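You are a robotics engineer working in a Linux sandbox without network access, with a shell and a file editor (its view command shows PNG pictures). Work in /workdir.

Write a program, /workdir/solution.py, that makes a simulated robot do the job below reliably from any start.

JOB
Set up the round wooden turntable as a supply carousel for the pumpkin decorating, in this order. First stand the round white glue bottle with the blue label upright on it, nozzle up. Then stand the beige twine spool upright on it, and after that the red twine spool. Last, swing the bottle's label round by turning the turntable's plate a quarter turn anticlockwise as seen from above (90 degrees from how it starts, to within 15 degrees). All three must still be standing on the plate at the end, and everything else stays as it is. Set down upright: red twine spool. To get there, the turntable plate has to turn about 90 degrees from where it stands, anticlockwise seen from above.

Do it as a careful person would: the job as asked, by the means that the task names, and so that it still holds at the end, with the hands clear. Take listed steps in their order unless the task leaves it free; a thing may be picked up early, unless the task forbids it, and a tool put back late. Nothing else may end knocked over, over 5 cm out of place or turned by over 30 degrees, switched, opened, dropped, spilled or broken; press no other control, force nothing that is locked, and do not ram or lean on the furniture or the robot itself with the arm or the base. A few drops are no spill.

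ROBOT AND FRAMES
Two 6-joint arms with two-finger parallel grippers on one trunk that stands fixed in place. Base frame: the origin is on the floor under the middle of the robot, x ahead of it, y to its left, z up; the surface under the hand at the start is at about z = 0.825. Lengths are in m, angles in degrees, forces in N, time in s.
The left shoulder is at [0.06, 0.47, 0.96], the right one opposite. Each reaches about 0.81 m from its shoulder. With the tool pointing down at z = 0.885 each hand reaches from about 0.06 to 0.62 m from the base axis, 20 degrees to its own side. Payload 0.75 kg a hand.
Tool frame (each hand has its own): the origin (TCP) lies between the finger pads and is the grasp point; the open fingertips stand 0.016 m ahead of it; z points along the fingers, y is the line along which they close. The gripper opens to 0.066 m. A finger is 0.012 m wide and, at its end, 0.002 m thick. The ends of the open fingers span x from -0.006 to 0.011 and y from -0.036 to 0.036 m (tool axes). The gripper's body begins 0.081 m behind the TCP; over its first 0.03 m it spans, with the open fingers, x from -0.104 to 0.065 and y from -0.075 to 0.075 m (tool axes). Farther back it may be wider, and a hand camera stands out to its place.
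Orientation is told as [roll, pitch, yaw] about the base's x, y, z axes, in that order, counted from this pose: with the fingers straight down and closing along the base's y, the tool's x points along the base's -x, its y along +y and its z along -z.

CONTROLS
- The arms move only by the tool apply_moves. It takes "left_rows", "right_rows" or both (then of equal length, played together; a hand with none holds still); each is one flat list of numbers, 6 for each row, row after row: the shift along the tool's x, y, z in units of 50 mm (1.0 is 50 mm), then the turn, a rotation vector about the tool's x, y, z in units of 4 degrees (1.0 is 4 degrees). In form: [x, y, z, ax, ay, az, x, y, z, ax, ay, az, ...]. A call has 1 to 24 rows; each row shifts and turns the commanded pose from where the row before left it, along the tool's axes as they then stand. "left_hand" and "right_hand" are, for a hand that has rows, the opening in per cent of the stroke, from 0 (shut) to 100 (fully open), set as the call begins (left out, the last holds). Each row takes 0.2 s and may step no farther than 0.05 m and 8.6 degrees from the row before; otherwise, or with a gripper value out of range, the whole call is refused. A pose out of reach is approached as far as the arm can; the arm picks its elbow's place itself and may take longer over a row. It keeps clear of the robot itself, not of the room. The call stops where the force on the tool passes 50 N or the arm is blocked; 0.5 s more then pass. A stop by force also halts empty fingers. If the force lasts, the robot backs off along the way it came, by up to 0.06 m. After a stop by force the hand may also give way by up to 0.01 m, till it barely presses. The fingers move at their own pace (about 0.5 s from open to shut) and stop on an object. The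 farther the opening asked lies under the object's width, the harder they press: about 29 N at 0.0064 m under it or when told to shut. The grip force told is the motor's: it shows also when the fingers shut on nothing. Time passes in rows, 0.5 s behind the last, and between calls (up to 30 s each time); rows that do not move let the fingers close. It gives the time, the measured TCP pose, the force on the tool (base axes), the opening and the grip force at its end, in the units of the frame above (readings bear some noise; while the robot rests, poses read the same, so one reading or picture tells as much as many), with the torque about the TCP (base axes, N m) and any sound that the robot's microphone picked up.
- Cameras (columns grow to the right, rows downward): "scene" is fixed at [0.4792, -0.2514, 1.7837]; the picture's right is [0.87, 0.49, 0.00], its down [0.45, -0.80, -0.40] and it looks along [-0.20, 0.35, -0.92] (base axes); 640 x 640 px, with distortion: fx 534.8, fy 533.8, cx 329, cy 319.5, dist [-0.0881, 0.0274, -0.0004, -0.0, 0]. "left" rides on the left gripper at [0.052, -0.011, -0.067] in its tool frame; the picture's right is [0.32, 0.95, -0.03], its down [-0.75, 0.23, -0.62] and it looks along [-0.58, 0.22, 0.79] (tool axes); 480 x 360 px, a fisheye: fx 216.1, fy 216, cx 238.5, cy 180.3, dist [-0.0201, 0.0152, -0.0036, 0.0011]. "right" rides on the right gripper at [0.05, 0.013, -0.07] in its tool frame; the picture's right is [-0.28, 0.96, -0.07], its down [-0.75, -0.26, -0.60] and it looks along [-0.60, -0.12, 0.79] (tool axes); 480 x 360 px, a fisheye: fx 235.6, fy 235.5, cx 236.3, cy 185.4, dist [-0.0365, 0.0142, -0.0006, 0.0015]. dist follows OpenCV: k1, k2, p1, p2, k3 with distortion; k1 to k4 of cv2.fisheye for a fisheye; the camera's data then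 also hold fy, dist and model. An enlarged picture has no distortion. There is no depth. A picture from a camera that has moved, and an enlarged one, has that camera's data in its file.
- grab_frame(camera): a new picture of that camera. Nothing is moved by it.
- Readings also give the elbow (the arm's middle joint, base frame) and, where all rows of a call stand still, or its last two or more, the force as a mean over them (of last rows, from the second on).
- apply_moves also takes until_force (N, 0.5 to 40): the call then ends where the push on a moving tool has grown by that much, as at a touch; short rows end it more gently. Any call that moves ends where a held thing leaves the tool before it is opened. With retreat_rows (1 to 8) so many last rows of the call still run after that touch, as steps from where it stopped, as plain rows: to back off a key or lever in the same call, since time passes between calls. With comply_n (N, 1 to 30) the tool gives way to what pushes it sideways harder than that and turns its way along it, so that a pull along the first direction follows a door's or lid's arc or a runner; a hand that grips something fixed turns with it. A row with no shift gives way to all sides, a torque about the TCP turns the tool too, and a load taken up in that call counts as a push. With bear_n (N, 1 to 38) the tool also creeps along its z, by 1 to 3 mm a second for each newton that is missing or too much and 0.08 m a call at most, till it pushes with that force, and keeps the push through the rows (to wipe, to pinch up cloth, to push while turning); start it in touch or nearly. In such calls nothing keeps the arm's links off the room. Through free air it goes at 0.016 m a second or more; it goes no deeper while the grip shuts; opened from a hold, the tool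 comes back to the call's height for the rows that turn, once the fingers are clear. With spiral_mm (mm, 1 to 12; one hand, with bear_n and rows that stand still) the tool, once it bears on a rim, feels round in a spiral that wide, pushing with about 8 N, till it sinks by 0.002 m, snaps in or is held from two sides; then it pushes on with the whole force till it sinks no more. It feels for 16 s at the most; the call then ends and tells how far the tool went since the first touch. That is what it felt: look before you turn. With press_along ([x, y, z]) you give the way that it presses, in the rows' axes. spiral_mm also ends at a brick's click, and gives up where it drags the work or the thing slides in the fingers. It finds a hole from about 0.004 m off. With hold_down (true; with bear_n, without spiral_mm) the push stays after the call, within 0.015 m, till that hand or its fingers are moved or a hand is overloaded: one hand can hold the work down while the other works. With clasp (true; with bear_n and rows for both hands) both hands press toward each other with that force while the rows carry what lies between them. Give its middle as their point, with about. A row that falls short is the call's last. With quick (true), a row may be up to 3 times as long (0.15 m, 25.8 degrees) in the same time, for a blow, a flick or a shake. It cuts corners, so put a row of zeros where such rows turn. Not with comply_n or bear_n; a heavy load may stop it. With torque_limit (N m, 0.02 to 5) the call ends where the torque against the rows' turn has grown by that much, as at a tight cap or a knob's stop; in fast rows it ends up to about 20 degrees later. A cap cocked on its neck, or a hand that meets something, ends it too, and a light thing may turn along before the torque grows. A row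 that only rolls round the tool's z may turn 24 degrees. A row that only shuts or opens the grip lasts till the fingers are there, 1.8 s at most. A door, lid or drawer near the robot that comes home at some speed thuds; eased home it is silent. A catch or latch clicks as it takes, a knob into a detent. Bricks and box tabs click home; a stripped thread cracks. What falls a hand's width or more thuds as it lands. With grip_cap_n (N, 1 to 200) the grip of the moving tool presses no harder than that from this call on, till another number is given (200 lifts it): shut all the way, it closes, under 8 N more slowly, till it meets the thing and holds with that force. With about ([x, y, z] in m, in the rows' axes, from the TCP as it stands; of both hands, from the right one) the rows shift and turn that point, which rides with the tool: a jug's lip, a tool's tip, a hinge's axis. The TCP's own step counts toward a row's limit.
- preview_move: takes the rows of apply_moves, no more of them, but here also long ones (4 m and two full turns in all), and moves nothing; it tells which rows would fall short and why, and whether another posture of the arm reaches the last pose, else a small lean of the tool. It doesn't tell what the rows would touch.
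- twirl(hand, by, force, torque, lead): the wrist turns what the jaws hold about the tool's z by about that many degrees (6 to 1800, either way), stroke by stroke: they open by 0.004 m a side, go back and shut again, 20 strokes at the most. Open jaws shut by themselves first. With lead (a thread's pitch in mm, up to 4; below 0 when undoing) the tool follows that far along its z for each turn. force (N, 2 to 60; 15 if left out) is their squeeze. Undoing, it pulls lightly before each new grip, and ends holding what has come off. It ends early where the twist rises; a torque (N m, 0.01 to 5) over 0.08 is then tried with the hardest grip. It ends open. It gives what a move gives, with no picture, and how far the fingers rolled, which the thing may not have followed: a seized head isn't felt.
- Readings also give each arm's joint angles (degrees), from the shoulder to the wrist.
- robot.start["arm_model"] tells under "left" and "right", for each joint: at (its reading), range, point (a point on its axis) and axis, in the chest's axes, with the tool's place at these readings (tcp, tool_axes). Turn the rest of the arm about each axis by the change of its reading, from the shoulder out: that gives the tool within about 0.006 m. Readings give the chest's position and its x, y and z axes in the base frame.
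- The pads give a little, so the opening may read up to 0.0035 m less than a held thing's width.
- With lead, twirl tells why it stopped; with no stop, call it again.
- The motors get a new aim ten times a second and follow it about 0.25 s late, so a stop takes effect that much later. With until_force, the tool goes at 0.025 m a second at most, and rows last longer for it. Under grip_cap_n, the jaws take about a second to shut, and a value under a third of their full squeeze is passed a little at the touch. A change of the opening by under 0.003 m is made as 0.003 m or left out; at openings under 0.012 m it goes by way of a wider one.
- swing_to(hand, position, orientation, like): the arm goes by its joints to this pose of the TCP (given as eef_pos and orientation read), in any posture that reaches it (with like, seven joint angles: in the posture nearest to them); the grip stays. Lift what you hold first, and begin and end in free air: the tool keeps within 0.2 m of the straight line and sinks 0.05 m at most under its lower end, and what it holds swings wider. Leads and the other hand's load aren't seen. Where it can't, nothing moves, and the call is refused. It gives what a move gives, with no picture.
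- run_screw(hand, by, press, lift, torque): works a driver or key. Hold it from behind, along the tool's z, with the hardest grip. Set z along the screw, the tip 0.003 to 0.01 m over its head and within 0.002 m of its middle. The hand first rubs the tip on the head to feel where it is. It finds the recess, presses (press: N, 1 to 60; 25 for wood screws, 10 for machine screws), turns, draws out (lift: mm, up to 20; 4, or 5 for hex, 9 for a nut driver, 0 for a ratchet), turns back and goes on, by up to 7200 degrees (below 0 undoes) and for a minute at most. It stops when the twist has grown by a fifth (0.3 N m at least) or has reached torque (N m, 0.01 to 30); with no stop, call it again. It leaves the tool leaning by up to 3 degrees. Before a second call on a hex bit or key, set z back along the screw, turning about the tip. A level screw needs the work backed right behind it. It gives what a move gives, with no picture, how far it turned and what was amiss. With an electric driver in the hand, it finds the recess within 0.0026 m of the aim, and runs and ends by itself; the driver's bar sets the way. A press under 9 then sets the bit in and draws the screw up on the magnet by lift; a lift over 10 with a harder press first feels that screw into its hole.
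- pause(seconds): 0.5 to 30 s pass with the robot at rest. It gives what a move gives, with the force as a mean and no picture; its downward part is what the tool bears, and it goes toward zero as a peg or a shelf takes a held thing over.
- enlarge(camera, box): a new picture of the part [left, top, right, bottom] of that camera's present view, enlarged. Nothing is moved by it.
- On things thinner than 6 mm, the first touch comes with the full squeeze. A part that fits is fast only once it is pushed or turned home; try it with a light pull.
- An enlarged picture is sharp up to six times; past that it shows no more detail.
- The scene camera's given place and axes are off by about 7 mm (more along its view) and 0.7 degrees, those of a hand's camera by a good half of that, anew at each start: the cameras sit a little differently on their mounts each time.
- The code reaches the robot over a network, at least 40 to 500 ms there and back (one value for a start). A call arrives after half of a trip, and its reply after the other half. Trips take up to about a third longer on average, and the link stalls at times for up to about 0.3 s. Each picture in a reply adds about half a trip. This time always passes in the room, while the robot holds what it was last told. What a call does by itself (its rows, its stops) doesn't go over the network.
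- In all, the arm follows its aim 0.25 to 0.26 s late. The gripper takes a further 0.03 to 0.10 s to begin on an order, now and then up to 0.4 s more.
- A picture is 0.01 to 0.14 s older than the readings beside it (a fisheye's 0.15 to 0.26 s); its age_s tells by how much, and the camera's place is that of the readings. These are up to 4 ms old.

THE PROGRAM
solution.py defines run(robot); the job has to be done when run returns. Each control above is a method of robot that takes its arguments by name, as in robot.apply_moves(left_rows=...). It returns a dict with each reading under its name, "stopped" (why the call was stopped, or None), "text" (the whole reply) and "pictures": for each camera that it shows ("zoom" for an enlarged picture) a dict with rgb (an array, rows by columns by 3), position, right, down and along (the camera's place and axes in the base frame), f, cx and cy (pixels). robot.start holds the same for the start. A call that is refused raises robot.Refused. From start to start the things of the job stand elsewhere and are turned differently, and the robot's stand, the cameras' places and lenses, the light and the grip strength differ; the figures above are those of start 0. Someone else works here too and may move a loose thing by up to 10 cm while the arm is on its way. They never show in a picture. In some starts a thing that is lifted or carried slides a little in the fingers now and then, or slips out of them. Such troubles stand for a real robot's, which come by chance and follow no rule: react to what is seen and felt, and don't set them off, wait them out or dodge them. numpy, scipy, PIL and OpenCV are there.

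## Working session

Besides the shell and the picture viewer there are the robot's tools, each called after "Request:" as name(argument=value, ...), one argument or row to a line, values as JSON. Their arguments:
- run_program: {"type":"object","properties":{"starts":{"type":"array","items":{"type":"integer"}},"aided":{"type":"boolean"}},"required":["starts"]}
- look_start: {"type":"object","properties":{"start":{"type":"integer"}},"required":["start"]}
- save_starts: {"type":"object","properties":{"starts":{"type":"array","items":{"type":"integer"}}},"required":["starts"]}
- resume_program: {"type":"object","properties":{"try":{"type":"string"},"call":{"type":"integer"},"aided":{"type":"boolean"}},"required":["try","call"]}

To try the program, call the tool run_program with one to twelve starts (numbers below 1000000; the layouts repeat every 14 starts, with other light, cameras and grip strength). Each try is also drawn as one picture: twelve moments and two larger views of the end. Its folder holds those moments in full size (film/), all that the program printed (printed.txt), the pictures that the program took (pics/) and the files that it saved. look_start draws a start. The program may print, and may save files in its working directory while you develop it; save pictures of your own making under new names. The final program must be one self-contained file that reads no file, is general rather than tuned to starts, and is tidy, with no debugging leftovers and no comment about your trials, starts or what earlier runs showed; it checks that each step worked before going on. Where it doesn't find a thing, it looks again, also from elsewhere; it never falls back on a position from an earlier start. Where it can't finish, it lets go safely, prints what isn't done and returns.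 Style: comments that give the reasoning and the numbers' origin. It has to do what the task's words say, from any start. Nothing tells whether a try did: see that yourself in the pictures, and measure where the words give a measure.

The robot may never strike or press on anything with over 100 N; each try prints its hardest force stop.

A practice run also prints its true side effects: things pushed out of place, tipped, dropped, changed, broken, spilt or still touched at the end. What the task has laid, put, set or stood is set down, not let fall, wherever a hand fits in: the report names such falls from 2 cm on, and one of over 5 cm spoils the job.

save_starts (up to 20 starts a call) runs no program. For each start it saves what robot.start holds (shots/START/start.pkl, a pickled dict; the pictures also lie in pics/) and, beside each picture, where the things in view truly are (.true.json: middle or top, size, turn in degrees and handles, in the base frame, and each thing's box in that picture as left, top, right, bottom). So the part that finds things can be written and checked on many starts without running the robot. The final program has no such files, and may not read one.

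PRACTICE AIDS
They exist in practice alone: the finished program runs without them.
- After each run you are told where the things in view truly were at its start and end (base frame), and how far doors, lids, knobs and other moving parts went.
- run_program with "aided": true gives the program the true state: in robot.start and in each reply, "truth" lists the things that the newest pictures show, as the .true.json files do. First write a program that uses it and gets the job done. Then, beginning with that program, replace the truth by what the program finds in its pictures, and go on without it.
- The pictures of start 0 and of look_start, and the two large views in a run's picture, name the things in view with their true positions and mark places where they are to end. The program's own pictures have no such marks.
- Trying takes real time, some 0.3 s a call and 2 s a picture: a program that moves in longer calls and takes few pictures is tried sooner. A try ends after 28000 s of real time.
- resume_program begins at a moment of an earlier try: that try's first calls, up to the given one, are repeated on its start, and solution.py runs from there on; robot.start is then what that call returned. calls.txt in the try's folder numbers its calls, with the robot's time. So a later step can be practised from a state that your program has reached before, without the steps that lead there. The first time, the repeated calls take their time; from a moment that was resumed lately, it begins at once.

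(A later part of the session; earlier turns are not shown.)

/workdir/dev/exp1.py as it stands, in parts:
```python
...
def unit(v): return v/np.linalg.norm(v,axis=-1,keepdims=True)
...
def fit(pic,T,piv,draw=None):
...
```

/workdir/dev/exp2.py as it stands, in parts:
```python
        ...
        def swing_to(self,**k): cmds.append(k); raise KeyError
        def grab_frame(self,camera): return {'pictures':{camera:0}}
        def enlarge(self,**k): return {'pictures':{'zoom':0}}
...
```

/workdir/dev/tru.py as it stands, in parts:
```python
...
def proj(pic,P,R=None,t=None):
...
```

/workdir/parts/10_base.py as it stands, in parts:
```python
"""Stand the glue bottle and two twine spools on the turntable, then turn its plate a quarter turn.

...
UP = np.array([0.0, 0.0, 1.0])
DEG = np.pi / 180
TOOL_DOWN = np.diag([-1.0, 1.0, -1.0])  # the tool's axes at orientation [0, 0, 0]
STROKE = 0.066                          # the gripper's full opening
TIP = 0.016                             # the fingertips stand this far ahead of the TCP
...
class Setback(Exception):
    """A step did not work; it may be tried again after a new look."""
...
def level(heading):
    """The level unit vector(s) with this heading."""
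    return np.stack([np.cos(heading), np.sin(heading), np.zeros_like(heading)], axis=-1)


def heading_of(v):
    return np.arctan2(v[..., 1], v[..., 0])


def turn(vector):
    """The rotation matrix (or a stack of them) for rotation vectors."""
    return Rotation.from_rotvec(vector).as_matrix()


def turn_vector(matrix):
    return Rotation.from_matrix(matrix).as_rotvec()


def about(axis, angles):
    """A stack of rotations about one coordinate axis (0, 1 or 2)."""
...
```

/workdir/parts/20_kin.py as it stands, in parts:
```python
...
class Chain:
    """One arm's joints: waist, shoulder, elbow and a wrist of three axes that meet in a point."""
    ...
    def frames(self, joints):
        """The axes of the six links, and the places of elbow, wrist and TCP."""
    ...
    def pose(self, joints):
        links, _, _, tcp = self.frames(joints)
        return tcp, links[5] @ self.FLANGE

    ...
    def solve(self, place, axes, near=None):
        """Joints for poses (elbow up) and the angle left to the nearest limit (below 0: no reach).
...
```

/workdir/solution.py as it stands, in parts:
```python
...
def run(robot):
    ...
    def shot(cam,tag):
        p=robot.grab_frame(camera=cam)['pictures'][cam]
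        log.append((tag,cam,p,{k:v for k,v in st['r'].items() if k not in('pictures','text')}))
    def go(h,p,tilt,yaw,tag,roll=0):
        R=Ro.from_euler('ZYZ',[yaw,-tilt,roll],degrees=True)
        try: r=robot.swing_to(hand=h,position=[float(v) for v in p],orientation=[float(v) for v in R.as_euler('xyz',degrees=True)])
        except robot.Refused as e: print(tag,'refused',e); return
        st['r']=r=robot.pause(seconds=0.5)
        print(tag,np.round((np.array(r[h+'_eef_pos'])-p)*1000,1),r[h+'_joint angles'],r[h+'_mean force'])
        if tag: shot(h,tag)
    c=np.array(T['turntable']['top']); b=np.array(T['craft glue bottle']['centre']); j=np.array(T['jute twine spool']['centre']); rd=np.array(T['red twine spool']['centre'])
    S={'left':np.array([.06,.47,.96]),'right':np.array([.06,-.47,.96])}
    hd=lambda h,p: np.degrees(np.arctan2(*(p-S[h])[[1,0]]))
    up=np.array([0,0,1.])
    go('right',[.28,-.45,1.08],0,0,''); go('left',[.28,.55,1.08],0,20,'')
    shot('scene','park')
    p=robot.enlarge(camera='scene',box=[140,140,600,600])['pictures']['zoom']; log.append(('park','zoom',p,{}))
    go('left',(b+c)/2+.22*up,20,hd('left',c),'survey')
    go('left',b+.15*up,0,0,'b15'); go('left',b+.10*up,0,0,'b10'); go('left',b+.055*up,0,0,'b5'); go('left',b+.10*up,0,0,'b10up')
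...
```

```bash
cd /workdir && cat > parts/30_arm.py <<'EOF'
# ---------------------------------------------------------------------------------------- motion

class Arm:
    """Moves one arm so that its readings arrive where they are wanted, in spite of soft joints."""

    ROW_SHIFT, ROW_TURN = 0.05, 4 * DEG            # the units of a row
    LAGGING = np.array([1, 1, 1, 0, 1, 0], bool)   # the two rolls bear no weight and hardly lag

    def __init__(self, robot, hand):
        self.robot, self.hand = robot, hand
        self.chain = Chain(robot.start["arm_model"][hand], np.array(robot.start["chest position"]))
        self.aim = None               # the commanded joints; unknown until a swing has set them
        self.trim = np.zeros((2, 6))  # what the lag had beyond the rule, counting down and up
        self.way = np.zeros(6, int)   # 1 where a joint last counted up
        self.note(robot.start)

    def note(self, reply):
        self.joints = np.array(reply[self.hand + "_joint angles"])[Chain.USED] * DEG
        self.width = reply[self.hand + "_gripper_width"]
        self.place, self.axes = self.chain.pose(self.joints)
        if reply["stopped"]:
            self.aim = None
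            raise Setback(f"the {self.hand} arm stopped: {reply['stopped']}")

    def call(self, control, **arguments):
        try:
            self.note(getattr(self.robot, control)(**arguments))
        except self.robot.Refused as refusal:
            raise Setback(f"the {self.hand} arm's move was refused: {refusal}") from refusal

    def lag(self, joints):
        """How far each joint stays behind its command, for the way that it last went.

        The figures (degrees) are command less reading for this kind of arm. Friction and sag add
        up when a joint lifts, and at the shoulder both grow with the links' levers.
        """
        links, elbow, wrist, tcp = self.chain.frames(joints)
        levers = np.diff([self.chain.shoulder, elbow, wrist, tcp], axis=0) @ links[0][:, 0]
        load = levers @ [5.0, 2.3, 1.4]
        rule = np.array([[-0.15, -0.9 - load, -0.9, 0, -0.35, 0],
                         [0.15, 0.2 - 0.38 * load, 0.1, 0, 0.2, 0]]) * DEG
        return (rule + self.trim)[self.way, np.arange(6)]

    def aim_for(self, joints, before):
        """The command that brings the joints there from `before`."""
        moving = np.abs(joints - before) > 0.03 * DEG
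        self.way = np.where(moving, joints > before, self.way).astype(int)
        return joints + self.lag(joints)

    def learn(self, wanted):
        """After a move through free air, what is missing is lag that the rule did not foresee."""
        index = self.way, np.arange(6)
        missing = np.where(self.LAGGING, wanted - self.joints, 0)
        self.trim[index] = np.clip(self.trim[index] + missing, -1.5 * DEG, 1.5 * DEG)

    def swing(self, joints):
        """Go there joint by joint, through free air."""
        aim = self.aim_for(joints, self.joints)
        place, axes = self.chain.pose(aim)
        # Roll is taken from what yaw and pitch leave, which stays exact for a level tool too.
        turned = axes @ TOOL_DOWN
        yaw = heading_of(turned[:, 0])
        pitch = np.arctan2(-turned[2, 0], np.hypot(*turned[:2, 0]))
        rest = (about(2, yaw) @ about(1, pitch)).T @ turned
        orientation = np.array([np.arctan2(rest[2, 1], rest[1, 1]), pitch, yaw]) / DEG
        self.call("swing_to", hand=self.hand, position=place.tolist(),
                  orientation=orientation.tolist(), like=np.insert(aim / DEG, 2, 0).tolist())
        self.aim = aim

    def follow(self, poses, opening=None):
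        """Pass through the poses, one a row, and return the joints wanted at the last."""
        if self.aim is None:
            self.swing(self.joints)
        joints, aim, rows = self.joints, self.aim, []
        for place, axes in poses:
            before = joints
            joints, spare = self.chain.solve(place, axes, near=before)
            if spare < 0:
                raise Setback(f"the {self.hand} arm cannot reach that far")
            last, aim = aim, self.aim_for(joints, before)
            # A joint that reverses makes the command jump, which may take more than one row.
            steps = [self.chain.pose(last)]
            steps += between(steps[0], self.chain.pose(aim), 0.045, 8 * DEG)
            for (p0, a0), (p1, a1) in zip(steps, steps[1:]):
                rows += [*((p1 - p0) @ a0 / self.ROW_SHIFT), *(turn_vector(a0.T @ a1) / self.ROW_TURN)]
        self.rows(rows, opening)
        self.aim = aim
        return joints

    def rows(self, rows, opening=None):
        arguments = {self.hand + "_rows": [float(value) for value in rows]}
        if opening is not None:
            arguments[self.hand + "_hand"] = float(np.clip(100 * opening / STROKE, 0, 100))
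        self.call("apply_moves", **arguments)

    def line(self, place, axes, within=0.002, pace=0.015):
        """Go straight there through free air (pace: metres a row) and correct what is missing."""
        for _ in range(3):
            self.learn(self.follow(between((self.place, self.axes), (place, axes), pace, 4 * DEG)))
            if np.linalg.norm(self.place - place) < within:
                break

    def open_to(self, opening):
        """Move the fingers only; three still rows cover their 0.5 s stroke and a late start."""
        self.rows([0] * 18, opening)

    def lower_to_touch(self, depth):
        """Sink in 4 mm steps until the readings stop following; tell whether they did.

        Friction drowns a light touch in the force reading, but the arm is a spring of about
        0.7 N/mm: a command 4 to 8 mm under the touch presses with only a few newtons.
        """
        step, start, axes = 0.004, self.place, self.axes
        for sunk in np.arange(step, depth + step, step):
            height = self.place[2]
            self.follow([(start - sunk * UP, axes)])
            held_back = self.place[2] - (start[2] - sunk)
            if held_back > 2 * step or (held_back > step and height - self.place[2] < 0.5 * step):
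                return True
        return False


def between(start, end, shift, angle):
    """Poses on the straight way after `start` up to `end`, at most this shift and angle apart."""
    (p0, a0), (p1, a1) = start, end
    whole = turn_vector(a1 @ a0.T)
    count = int(max(np.linalg.norm(p1 - p0) / shift, np.linalg.norm(whole) / angle)) + 1
    return [(p0 + s * (p1 - p0), turn(s * whole) @ a0) for s in np.arange(1, count + 1) / count]


EOF
cat parts/10_base.py parts/20_kin.py parts/30_arm.py > solution.py; cat >> solution.py <<'EOF'
import pickle
np.set_printoptions(precision=1,suppress=True,linewidth=170)
def run(robot):
    S={}; pics=[]; out=open('out.txt','w')
    def P(*a): print(*a,file=out,flush=True)
    note=Arm.note
    def n2(self,r):
        S['r']=r; S.update({t['name']:t for t in r.get('truth',[])}); note(self,r)
    Arm.note=n2
    L,R=Arm(robot,'left'),Arm(robot,'right')
    def rep(tag,tgt=None):
        b=S['craft glue bottle']; P(tag,S['r']['clock'],L.place*1000 if tgt is None else (L.place-tgt)*1000,S['r']['left_ft_force'],L.width,S['r']['left_gripper_force'],b['centre'],b['tilt'],S['turntable plate']['now'],S['turntable']['top'])
    def shot(tag,cam='left',box=None):
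        r=robot.grab_frame(camera=cam) if box is None else robot.enlarge(camera=cam,box=box)
        pics.append((tag,list(r['pictures'].values())[0],S['craft glue bottle'],L.place,L.axes))
    def sw(a,p,ax): a.swing(a.chain.solve(np.array(p),ax,a.joints)[0])
    sw(R,[.28,-.45,1.08],TOOL_DOWN)
    b=np.array(S['craft glue bottle']['centre']); ln=S['craft glue bottle']['size'][2]; hd=(S['craft glue bottle']['yaw']+90)*DEG; c=np.array(S['turntable']['top']); Rp=S['turntable']['size'][0]/1.414
    G=about(2,hd)@about(0,-8*DEG)@about(1,15*DEG)@TOOL_DOWN; g=b+np.array([.003,0.002,0])
    sw(L,g-.09*G[:,2],G); rep('pre',g-.09*G[:,2])
    for d in (.06,.035,0): L.line(g-d*G[:,2],G); rep('app',g-d*G[:,2])
    shot('at'); L.open_to(0); rep('shut'); shot('shut')
    L.line(g+.09*UP,G,within=.01); rep('lift',g+.09*UP); shot('lift')
    h=heading_of(c-L.chain.shoulder); Pa=about(2,h)@about(1,-75*DEG)@TOOL_DOWN; p=c+.5*Rp*level(h)+UP*ln/2
    sw(L,p+.08*UP,Pa); rep('up',p+.08*UP); shot('up')
    j=np.array(S['jute twine spool']['centre'])
    sw(R,p+[-.07,-.12,.07],about(2,60*DEG)@about(1,-45*DEG)@TOOL_DOWN); shot('back','right'); shot('back','right',[120,60,360,240])
    sw(R,[.28,-.45,1.08],TOOL_DOWN)
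    L.line(p+.02*UP,Pa); rep('over',p+.02*UP)
    f=L.follow
    def f2(*a,**k): o=f(*a,**k); rep('  step'); return o
    L.follow=f2; P(L.lower_to_touch(.04)); L.follow=f; shot('down')
    L.open_to(.066); rep('open'); shot('open')
    t=L.place-.07*level(h)+.01*UP; L.line(t,Pa); rep('back',t); shot('back')
    L.line(t+.08*UP,Pa,within=.02)
    a0=h+135*DEG; A=about(2,h)@about(1,-25*DEG)@TOOL_DOWN
    q=c+.75*Rp*level(a0)-TIP*A[:,2]
    sw(L,q+.08*UP,A); L.open_to(0); L.line(q+.02*UP,A); rep('over',q+.02*UP)
    L.follow=f2; P(L.lower_to_touch(.04))
    for k in range(6):
        z=L.place[2]-.007
        L.follow([(np.r_[(c+.75*Rp*level(a0+(15*k+s)*DEG)-TIP*A[:,2])[:2],z],A) for s in (3,6,9,12,15)])
    L.line(L.place+.05*UP,A,within=.02); L.open_to(.066); rep('end')
    pickle.dump(pics,open('pics.pkl','wb'))
EOF
```

```text
(no output)
```

Request:
run_program(
  starts=[28],
  aided=true,
)

```text
start 28: the program crashed; ended at 11 s after 11 calls; force stops 0; side effects: glue is still touched; picture: runs/006_start28/film.png
truly, at the start (base frame, m): craft glue bottle middle [0.457, 0.268, 0.849], turned -89.0 degrees; turntable top [0.359, 0.067, 0.868], turned 19.0 degrees; jute twine spool middle [0.331, -0.136, 0.872], turned -45.0 degrees; red twine spool middle [0.644, 0.245, 0.872], turned 83.0 degrees; turntable plate middle [0.359, 0.067, 0.858], turned to 0.0 degrees (shut 0.0, open 360.0); glue tip cap middle [0.532, 0.27, 0.849], turned -89.0 degrees; green senecio sprig middle [0.509, 0.426, 0.835], turned -85.0 degrees; houseleek rosette middle [0.544, -0.114, 0.845], turned -95.0 degrees; green senecio sprig middle [0.598, 0.416, 0.838], turned -89.0 degrees; green senecio sprig middle [0.647, 0.346, 0.835], turned -74.0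 degrees; watch chain sprig middle [0.604, 0.433, 0.845], turned -88.0 degrees; green senecio sprig middle [0.63, 0.404, 0.836], turned -89.0 degrees; green senecio sprig middle [0.664, 0.412, 0.837], turned -89.0 degrees; green senecio sprig middle [0.65, 0.449, 0.842], turned -89.0 degrees; watch chain sprig middle [0.519, 0.548, 0.832], turned -120.0 degrees; watch chain sprig middle [0.633, 0.494, 0.835], turned -88.0 degrees
truly, at the end (base frame, m): craft glue bottle middle [0.459, 0.273, 0.938], turned -88.0 degrees; turntable top [0.359, 0.067, 0.868], turned 19.0 degrees; jute twine spool middle [0.331, -0.136, 0.872], turned -45.0 degrees; red twine spool middle [0.644, 0.245, 0.872], turned 83.0 degrees; turntable plate middle [0.359, 0.067, 0.858], turned to 0.0 degrees (shut 0.0, open 360.0); glue tip cap middle [0.535, 0.275, 0.938], turned -88.0 degrees; green senecio sprig middle [0.509, 0.426, 0.835], turned -85.0 degrees; green senecio sprig middle [0.598, 0.416, 0.838], turned -89.0 degrees; green senecio sprig middle [0.647, 0.346, 0.835], turned -74.0 degrees; green senecio sprig middle [0.63, 0.404, 0.836], turned -89.0 degrees; watch chain sprig middle [0.604, 0.433, 0.845], turned -88.0 degrees; green senecio sprig middle [0.664, 0.412, 0.837], turned -89.0 degrees; green senecio sprig middle [0.65, 0.449, 0.842], turned -89.0 degrees; watch chain sprig middle [0.633, 0.494, 0.835], turned -88.0 degrees; long-stemmed blue rosette middle [0.734, 0.365, 0.867], turned -87.0 degrees; watch chain sprig middle [0.519, 0.548, 0.832], turned -120.0 degrees
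truly, parts that move: turntable plate turns from 0 (shut) to 360 (open) degrees: 0 at the start, 0 to 0 on the way, 0 at the end
Traceback (most recent call last):
  File "solution.py", line 175, in call
    self.note(getattr(self.robot, control)(**arguments))
              ~~~~~~~~~~~~~~~~~~~~~~~~~~~~^^^^^^^^^^^^^
Refused: it found no way there; nothing moved

The above exception was the direct cause of the following exception:

Traceback (most recent call last):
  File "solution.py", line 303, in run
    sw(L,p+.08*UP,Pa); rep('up',p+.08*UP); shot('up')
    ~~^^^^^^^^^^^^^^^
  File "solution.py", line 294, in sw
    def sw(a,p,ax): a.swing(a.chain.solve(np.array(p),ax,a.joints)[0])
                    ~~~~~~~^^^^^^^^^^^^^^^^^^^^^^^^^^^^^^^^^^^^^^^^^^^
  File "solution.py", line 214, in swing
    self.call("swing_to", hand=self.hand, position=place.tolist(),
    ~~~~~~~~~^^^^^^^^^^^^^^^^^^^^^^^^^^^^^^^^^^^^^^^^^^^^^^^^^^^^^
  File "solution.py", line 177, in call
    raise Setback(f"the {self.hand} arm's move was refused: {refusal}") from refusal
<run_path>.Setback: the left arm's move was refused: it found no way there; nothing moved
```

```bash
cd /workdir && d=$(ls -d runs/*_start28 | tail -1); cat $d/out.txt; python3 -c "
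import pickle,cv2,numpy as np
P=pickle.load(open('$d/pics.pkl','rb')); ims=[]
for t,p,*_ in P:
    im=cv2.resize(p['rgb'][:,:,::-1],(480,360)); cv2.putText(im,t,(5,20),0,0.6,(0,200,255),2); ims.append(im); print(p['rgb'].shape,end='')
cv2.imwrite('v/c.png',np.vstack([np.hstack(ims[k:k+3]) for k in (0,3,6)]))"
```

```text
pre 3.3 [0.5 0.8 1.6] [-17.9, 6.2, -2.2] 0.066 0.1 [0.457, 0.268, 0.849] 90 0.0 [0.359, 0.067, 0.868]
app 4.5 [1.2 0.6 0.4] [3.0, 0.0, 6.1] 0.066 0.1 [0.457, 0.268, 0.849] 90 0.0 [0.359, 0.067, 0.868]
app 5.5 [0.5 0.9 1.5] [3.6, 0.4, 5.4] 0.066 0.1 [0.457, 0.268, 0.849] 90 0.0 [0.359, 0.067, 0.868]
app 6.7 [-0.7  1.  -1.3] [3.1, -1.6, 5.6] 0.066 0.0 [0.457, 0.268, 0.849] 90 0.0 [0.359, 0.067, 0.868]
shut 8.2 [458.7 270.1 846.7] [1.6, 0.0, 6.6] 0.0457 32.4 [0.456, 0.274, 0.849] 90 0.0 [0.359, 0.067, 0.868]
lift 10.3 [ 0.3 -1.2 -3. ] [1.1, -0.8, -10.9] 0.0456 32.2 [0.459, 0.273, 0.938] 90 0.0 [0.359, 0.067, 0.868]Traceback (most recent call last):
  File "<string>", line 3, in <module>
    P=pickle.load(open('runs/006_start28/pics.pkl','rb')); ims=[]
                  ~~~~^^^^^^^^^^^^^^^^^^^^^^^^^^^^^^^^^^
FileNotFoundError: [Errno 2] No such file or directory: 'runs/006_start28/pics.pkl'
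```

```bash
cd /workdir && cat > dev/exp4.py <<'EOF'
exec(open('parts/10_base.py').read()+open('parts/20_kin.py').read())
import pickle
np.set_printoptions(precision=3,suppress=True,linewidth=170)
st=pickle.load(open('shots/28/start.pkl','rb')); ch=Chain(st['arm_model']['left'],np.array(st['chest position']))
b=np.array([.457,.268,.849]);c=np.array([.359,.067,.868]);hd=1*DEG
G=about(2,hd)@about(0,-8*DEG)@about(1,15*DEG)@TOOL_DOWN
q0,s=ch.solve(b+.09*UP,G); print(q0/DEG,s/DEG)
h=heading_of(c-ch.shoulder); Pa=about(2,h)@about(1,-75*DEG)@TOOL_DOWN; p=c+.5*.169*level(h)+UP*.16
q1,s=ch.solve(p,Pa,q0); print(q1/DEG,s/DEG)
print(ch.pose(np.linspace(q0,q1,7))[0])
EOF
python3 dev/exp4.py
```

```text
[21.267 27.018 76.517 12.865 87.677 19.422] 38.322522488211895
[ 53.441  15.228 105.706   0.    -15.934  -0.   ] 54.77191960273673
[[ 0.457  0.268  0.939]
 [ 0.474  0.223  0.925]
 [ 0.485  0.177  0.925]
 [ 0.487  0.128  0.936]
 [ 0.476  0.08   0.959]
 [ 0.45   0.035  0.99 ]
 [ 0.409 -0.001  1.028]]
```

```bash
cd /workdir && python3 - <<'EOF'
s=open('solution.py').read()
s=s.replace("""    sw(L,p+.08*UP,Pa); rep('up',p+.08*UP); shot('up')
""","""    q0=L.joints; q1=L.chain.solve(p+.08*UP,Pa,q0)[0]
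    def jrows(a,q1):
        n=int(np.abs(q1-a.joints).max()/(6*DEG))+1; before=a.joints; aim=a.aim; rows=[]
        for q in np.linspace(a.joints,q1,n+1)[1:]:
            last,aim=aim,a.aim_for(q,before); before=q
            steps=[a.chain.pose(last)]; steps+=between(steps[0],a.chain.pose(aim),.045,8*DEG)
            for (p0,a0),(p1,a1) in zip(steps,steps[1:]): rows+=[*((p1-p0)@a0/.05),*(turn_vector(a0.T@a1)/(4*DEG))]
        for k in range(0,len(rows),144): a.rows(rows[k:k+144])
        a.aim=aim; P('jrows',(a.joints-q1)/DEG)
    try:
        r=robot.swing_to(hand='left',position=(p+.08*UP).tolist(),orientation=[0,-75,h/DEG]); P('no like ok'); L.note(r); L.aim=q1; jrows(L,q0)
    except robot.Refused as e: P('no like',e)
    for k,q in enumerate(np.linspace(q0,q1,5)):
        try: L.swing(q); rep('short swing ok')
        except Setback as e: P(k,e); jrows(L,q)
    jrows(L,q0); rep('down'); jrows(L,q1)
    rep('up',p+.08*UP); shot('up')
""").replace("def sw(a,p,ax): a.swing(a.chain.solve(np.array(p),ax,a.joints)[0])","""def sw(a,p,ax):
        q=a.chain.solve(np.array(p),ax,a.joints)[0]
        try: a.swing(q)
        except Setback as e: P(e); jrows(a,q)""")
open('solution.py','w').write(s)
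EOF
```

```text
(no output)
```

Request:
run_program(
  starts=[28],
  aided=true,
)

```text
start 28: the program ran to its end; ended at 65 s after 54 calls; force stops 0; side effects: none; picture: runs/007_start28/film.png
truly, at the start (base frame, m): craft glue bottle middle [0.457, 0.268, 0.849], turned -89.0 degrees; turntable top [0.359, 0.067, 0.868], turned 19.0 degrees; jute twine spool middle [0.331, -0.136, 0.872], turned -45.0 degrees; red twine spool middle [0.644, 0.245, 0.872], turned 83.0 degrees; turntable plate middle [0.359, 0.067, 0.858], turned to 0.0 degrees (shut 0.0, open 360.0); glue tip cap middle [0.532, 0.27, 0.849], turned -89.0 degrees; green senecio sprig middle [0.509, 0.426, 0.835], turned -85.0 degrees; houseleek rosette middle [0.544, -0.114, 0.845], turned -95.0 degrees; green senecio sprig middle [0.598, 0.416, 0.838], turned -89.0 degrees; green senecio sprig middle [0.647, 0.346, 0.835], turned -74.0 degrees; watch chain sprig middle [0.604, 0.433, 0.845], turned -88.0 degrees; green senecio sprig middle [0.63, 0.404, 0.836], turned -89.0 degrees; green senecio sprig middle [0.664, 0.412, 0.837], turned -89.0 degrees; green senecio sprig middle [0.65, 0.449, 0.842], turned -89.0 degrees; watch chain sprig middle [0.519, 0.548, 0.832], turned -120.0 degrees; watch chain sprig middle [0.633, 0.494, 0.835], turned -88.0 degrees
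truly, at the end (base frame, m): craft glue bottle middle [0.425, 0.099, 0.948], turned -56.0 degrees; turntable top [0.359, 0.067, 0.868], turned 111.0 degrees; jute twine spool middle [0.331, -0.136, 0.872], turned -45.0 degrees; red twine spool middle [0.644, 0.245, 0.872], turned 83.0 degrees; turntable plate middle [0.359, 0.067, 0.858], turned to 92.4 degrees (shut 0.0, open 360.0); glue tip cap middle [0.425, 0.099, 1.024], turned -56.0 degrees; houseleek rosette middle [0.544, -0.114, 0.845], turned -95.0 degrees; green senecio sprig middle [0.509, 0.426, 0.835], turned -85.0 degrees
truly, parts that move: turntable plate turns from 0 (shut) to 360 (open) degrees: 0 at the start, -12.5 to 92.8 on the way, 92.4 at the end
```

```bash
cd /workdir && d=$(ls -d runs/*_start28 | tail -1); cat $d/out.txt; python3 -c "
import pickle,cv2,numpy as np
P=pickle.load(open('$d/pics.pkl','rb')); ims=[]
for t,p,*_ in P:
    im=cv2.resize(p['rgb'][:,:,::-1],(480,360)); cv2.putText(im,t,(5,20),0,0.6,(0,200,255),2); ims.append(im); print(p['rgb'].shape,end='')
cv2.imwrite('v/c.png',np.vstack([np.hstack(ims[k:k+3]) for k in (0,3,6)]))"
```

```text
pre 3.3 [0.5 0.8 1.6] [-17.9, 6.2, -2.2] 0.066 0.1 [0.457, 0.268, 0.849] 90 0.0 [0.359, 0.067, 0.868]
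app 4.5 [1.2 0.6 0.4] [3.0, 0.0, 6.1] 0.066 0.1 [0.457, 0.268, 0.849] 90 0.0 [0.359, 0.067, 0.868]
app 5.5 [0.5 0.9 1.5] [3.6, 0.4, 5.4] 0.066 0.1 [0.457, 0.268, 0.849] 90 0.0 [0.359, 0.067, 0.868]
app 6.7 [-0.7  1.  -1.3] [3.1, -1.6, 5.6] 0.066 0.0 [0.457, 0.268, 0.849] 90 0.0 [0.359, 0.067, 0.868]
shut 8.2 [458.7 270.1 846.7] [1.6, -0.1, 6.6] 0.0457 32.4 [0.456, 0.274, 0.849] 90 0.0 [0.359, 0.067, 0.868]
lift 10.4 [ 0.6 -1.3 -3.1] [1.1, -0.8, -10.9] 0.0456 32.2 [0.459, 0.272, 0.938] 90 0.0 [0.359, 0.067, 0.868]
no like it found no way there; nothing moved
short swing ok 11.4 [460.7 268.6 937.2] [4.8, -1.2, -9.2] 0.0456 31.9 [0.459, 0.272, 0.938] 90 0.0 [0.359, 0.067, 0.868]
short swing ok 12.7 [483.3 201.9 920.8] [19.9, -10.5, -2.3] 0.0456 33.3 [0.481, 0.205, 0.92] 68 0.0 [0.359, 0.067, 0.868]
short swing ok 14.0 [489.1 129.9 936.3] [16.7, -13.2, -1.0] 0.0451 30.8 [0.486, 0.131, 0.932] 53 -12.2 [0.359, 0.067, 0.868]
short swing ok 15.3 [465.5  58.3 971.8] [14.8, -14.8, -4.2] 0.0451 30.9 [0.461, 0.056, 0.964] 31 -12.5 [0.359, 0.067, 0.868]
short swing ok 16.6 [ 409.3    1.  1027.2] [10.9, -15.9, -4.6] 0.0451 30.4 [0.406, -0.003, 1.017] 9 -12.5 [0.359, 0.067, 0.868]
jrows [ 0.   0.   0.2 -0.4 -0.3 -0.3]
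down 21.0 [461.1 270.  934.5] [-19.5, 8.2, -4.6] 0.045 30.2 [0.46, 0.273, 0.936] 98 8.7 [0.359, 0.067, 0.868]
jrows [-0.2 -0.4  0.5 -0.3  0.2  0.2]
up 25.2 [ 0.2  3.3 -0.3] [11.8, -15.9, -4.7] 0.045 30.5 [0.406, -0.002, 1.018] 10 7.9 [0.359, 0.067, 0.868]
over 32.9 [0.4 1.8 0.2] [0.2, -0.8, -13.6] 0.045 29.8 [0.403, -0.005, 0.957] 9 7.9 [0.359, 0.067, 0.868]
  step 33.9 [409.2  -0.1 961.3] [1.4, -2.1, 5.5] 0.045 29.9 [0.403, -0.006, 0.951] 9 7.9 [0.359, 0.067, 0.868]
  step 34.7 [409.3   0.3 960.2] [1.9, -0.6, 4.3] 0.045 30.0 [0.403, -0.006, 0.95] 9 7.8 [0.359, 0.067, 0.868]
  step 35.6 [409.5   0.2 961.1] [1.4, -0.7, 8.9] 0.045 30.3 [0.403, -0.006, 0.95] 8 7.8 [0.359, 0.067, 0.868]
True
open 37.1 [409.5   0.2 959.1] [-0.3, 0.0, 4.9] 0.066 0.1 [0.397, 0.003, 0.948] 0 7.8 [0.359, 0.067, 0.868]
back 40.5 [-0.8 -3.   3.5] [-0.8, -1.7, -9.5] 0.066 0.1 [0.397, 0.004, 0.948] 0 7.8 [0.359, 0.067, 0.868]
over 49.4 [ 0.4 -0.6  0.9] [0.4, -0.5, -9.8] 0.0 25.2 [0.397, 0.004, 0.948] 0 7.8 [0.359, 0.067, 0.868]
  step 50.2 [374.4 197.6 899.8] [2.7, -0.3, 7.5] 0.0 25.2 [0.397, 0.004, 0.948] 0 7.8 [0.359, 0.067, 0.868]
  step 51.0 [374.9 197.7 895. ] [1.7, -0.1, 6.9] 0.0 25.0 [0.397, 0.004, 0.948] 0 7.8 [0.359, 0.067, 0.868]
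  step 51.8 [374.2 197.5 891. ] [2.9, -1.1, 8.3] 0.0 25.4 [0.397, 0.004, 0.948] 0 7.8 [0.359, 0.067, 0.868]
  step 52.6 [376.  197.6 891.4] [1.4, -0.4, 10.8] 0.0 25.5 [0.396, 0.003, 0.948] 0 7.1 [0.359, 0.067, 0.868]
True
  step 54.2 [343.9 197.1 890.8] [10.9, -6.5, 4.4] 0.0 25.5 [0.41, 0.014, 0.948] 0 20.7 [0.359, 0.067, 0.868]
  step 55.8 [311.6 188.3 890.8] [8.6, -6.8, 3.9] 0.0 26.0 [0.421, 0.027, 0.948] 0 34.5 [0.359, 0.067, 0.868]
  step 57.6 [281.9 172.7 890.2] [9.1, -10.2, 3.2] 0.0 25.6 [0.429, 0.044, 0.948] 0 48.6 [0.359, 0.067, 0.868]
  step 59.2 [256.6 148.2 889.6] [-7.3, 13.1, 9.5] 0.0 25.1 [0.432, 0.062, 0.948] 0 63.3 [0.359, 0.067, 0.868]
  step 60.8 [238.5 118.  889.1] [-6.5, 12.1, 8.4] 0.0 25.4 [0.431, 0.082, 0.948] 0 78.6 [0.359, 0.067, 0.868]
  step 62.4 [228.9  87.4 889.1] [-5.2, 12.1, 6.1] 0.0 25.4 [0.425, 0.099, 0.948] 0 92.8 [0.359, 0.067, 0.868]
  step 63.8 [228.6  87.  938.3] [1.0, 0.1, -10.8] 0.0 25.8 [0.425, 0.099, 0.948] 0 92.4 [0.359, 0.067, 0.868]
end 65.4 [228.3  86.4 940. ] [1.8, 0.0, -9.7] 0.066 0.0 [0.425, 0.099, 0.948] 0 92.4 [0.359, 0.067, 0.868]
(360, 480, 3)(360, 480, 3)(360, 480, 3)(360, 480, 3)(360, 480, 3)(480, 480, 3)(360, 480, 3)(360, 480, 3)(360, 480, 3)
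```

View /workdir/v/c.png

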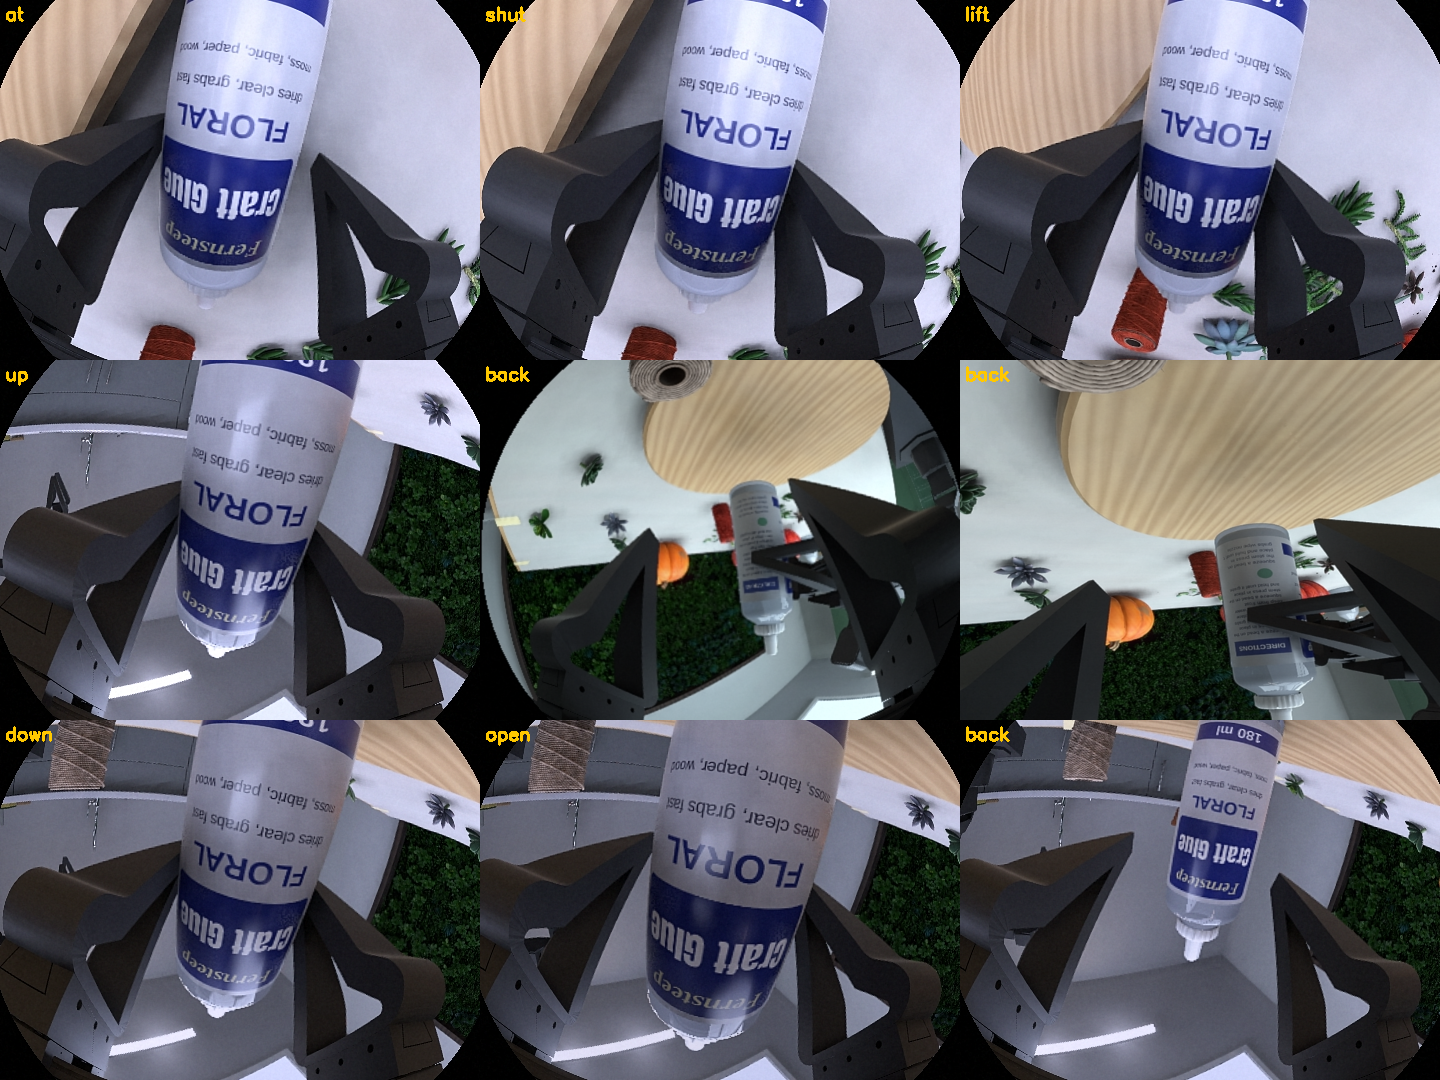

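```bash
cd /workdir && cat > dev/exp5.py <<'EOF'
from exp1 import *
# unwrap the bottle from close hand pictures (pose by hand-picked outline points)
ims=[]
for s,i in [(46,5),(9,5)]:
    T,log=pickle.load(open(f'runs/005_start{s}/log.pkl','rb')); tag,cam,pic,rd=log[i]
    x,e,n,sd,(R,t)=fit(pic,T,np.array(rd['left_eef_pos']))
    b=T['craft glue bottle']; L=b['size'][2]; r=.15*L; h=np.radians(b['yaw']+90); a=np.array([np.cos(h),np.sin(h),0]); sd=np.cross(UP,a); foot=np.array(b['centre'])-a*L/2
    tt,ph=np.meshgrid(np.linspace(-.1,1.1,601),np.radians(np.linspace(-100,100,201)))
    P=foot+tt[...,None]*L*a+r*(np.cos(ph)[...,None]*UP+np.sin(ph)[...,None]*sd)
    uv=proj(pic,P.reshape(-1,3),R,t).reshape(201,601,2).astype(np.float32)
    ims.append(cv2.remap(pic['rgb'][:,:,::-1],uv[...,0],uv[...,1],1))
import json
def flat(pic,b,off):
    L=b['size'][2]; h=np.radians(b['yaw']+90); a=np.array([np.cos(h),np.sin(h),0]); c=np.array(b['centre'])+off; sd=unit(np.cross(pic['position']-c,a))
    tt,ss=np.meshgrid(np.linspace(-.1,1.1,601),np.linspace(-.2,.2,201))
    uv=proj(pic,(c+(tt[...,None]-.5)*L*a+ss[...,None]*L*sd).reshape(-1,3)).reshape(201,601,2).astype(np.float32)
    print(unit(pic['position']-c))
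    return cv2.remap(pic['rgb'][:,:,::-1],uv[...,0],uv[...,1],2)
T,_=pickle.load(open('runs/005_start0/log.pkl','rb'))
for n in('013','020'):
    pic=json.load(open(f'runs/004_start0/pics/{n}_zoom.json')); pic['rgb']=cv2.imread(f'runs/004_start0/pics/{n}_zoom.png')[:,:,::-1]; pic['position']=np.array(pic['position'])
    ims.append(flat(pic,T['craft glue bottle'],np.array([-.004,.012,0])))
for im in ims:
    for k in range(11): cv2.line(im,(50+50*k,0),(50+50*k,12),(0,0,255),1)
cv2.imwrite('v/c.png',np.vstack([np.hstack([ims[0],ims[1]]),np.hstack([ims[2],ims[3]])]))
EOF
python3 dev/exp5.py
```

```text
[ 0.  -0.5  0.9]
[ 0.  -0.5  0.9]
```

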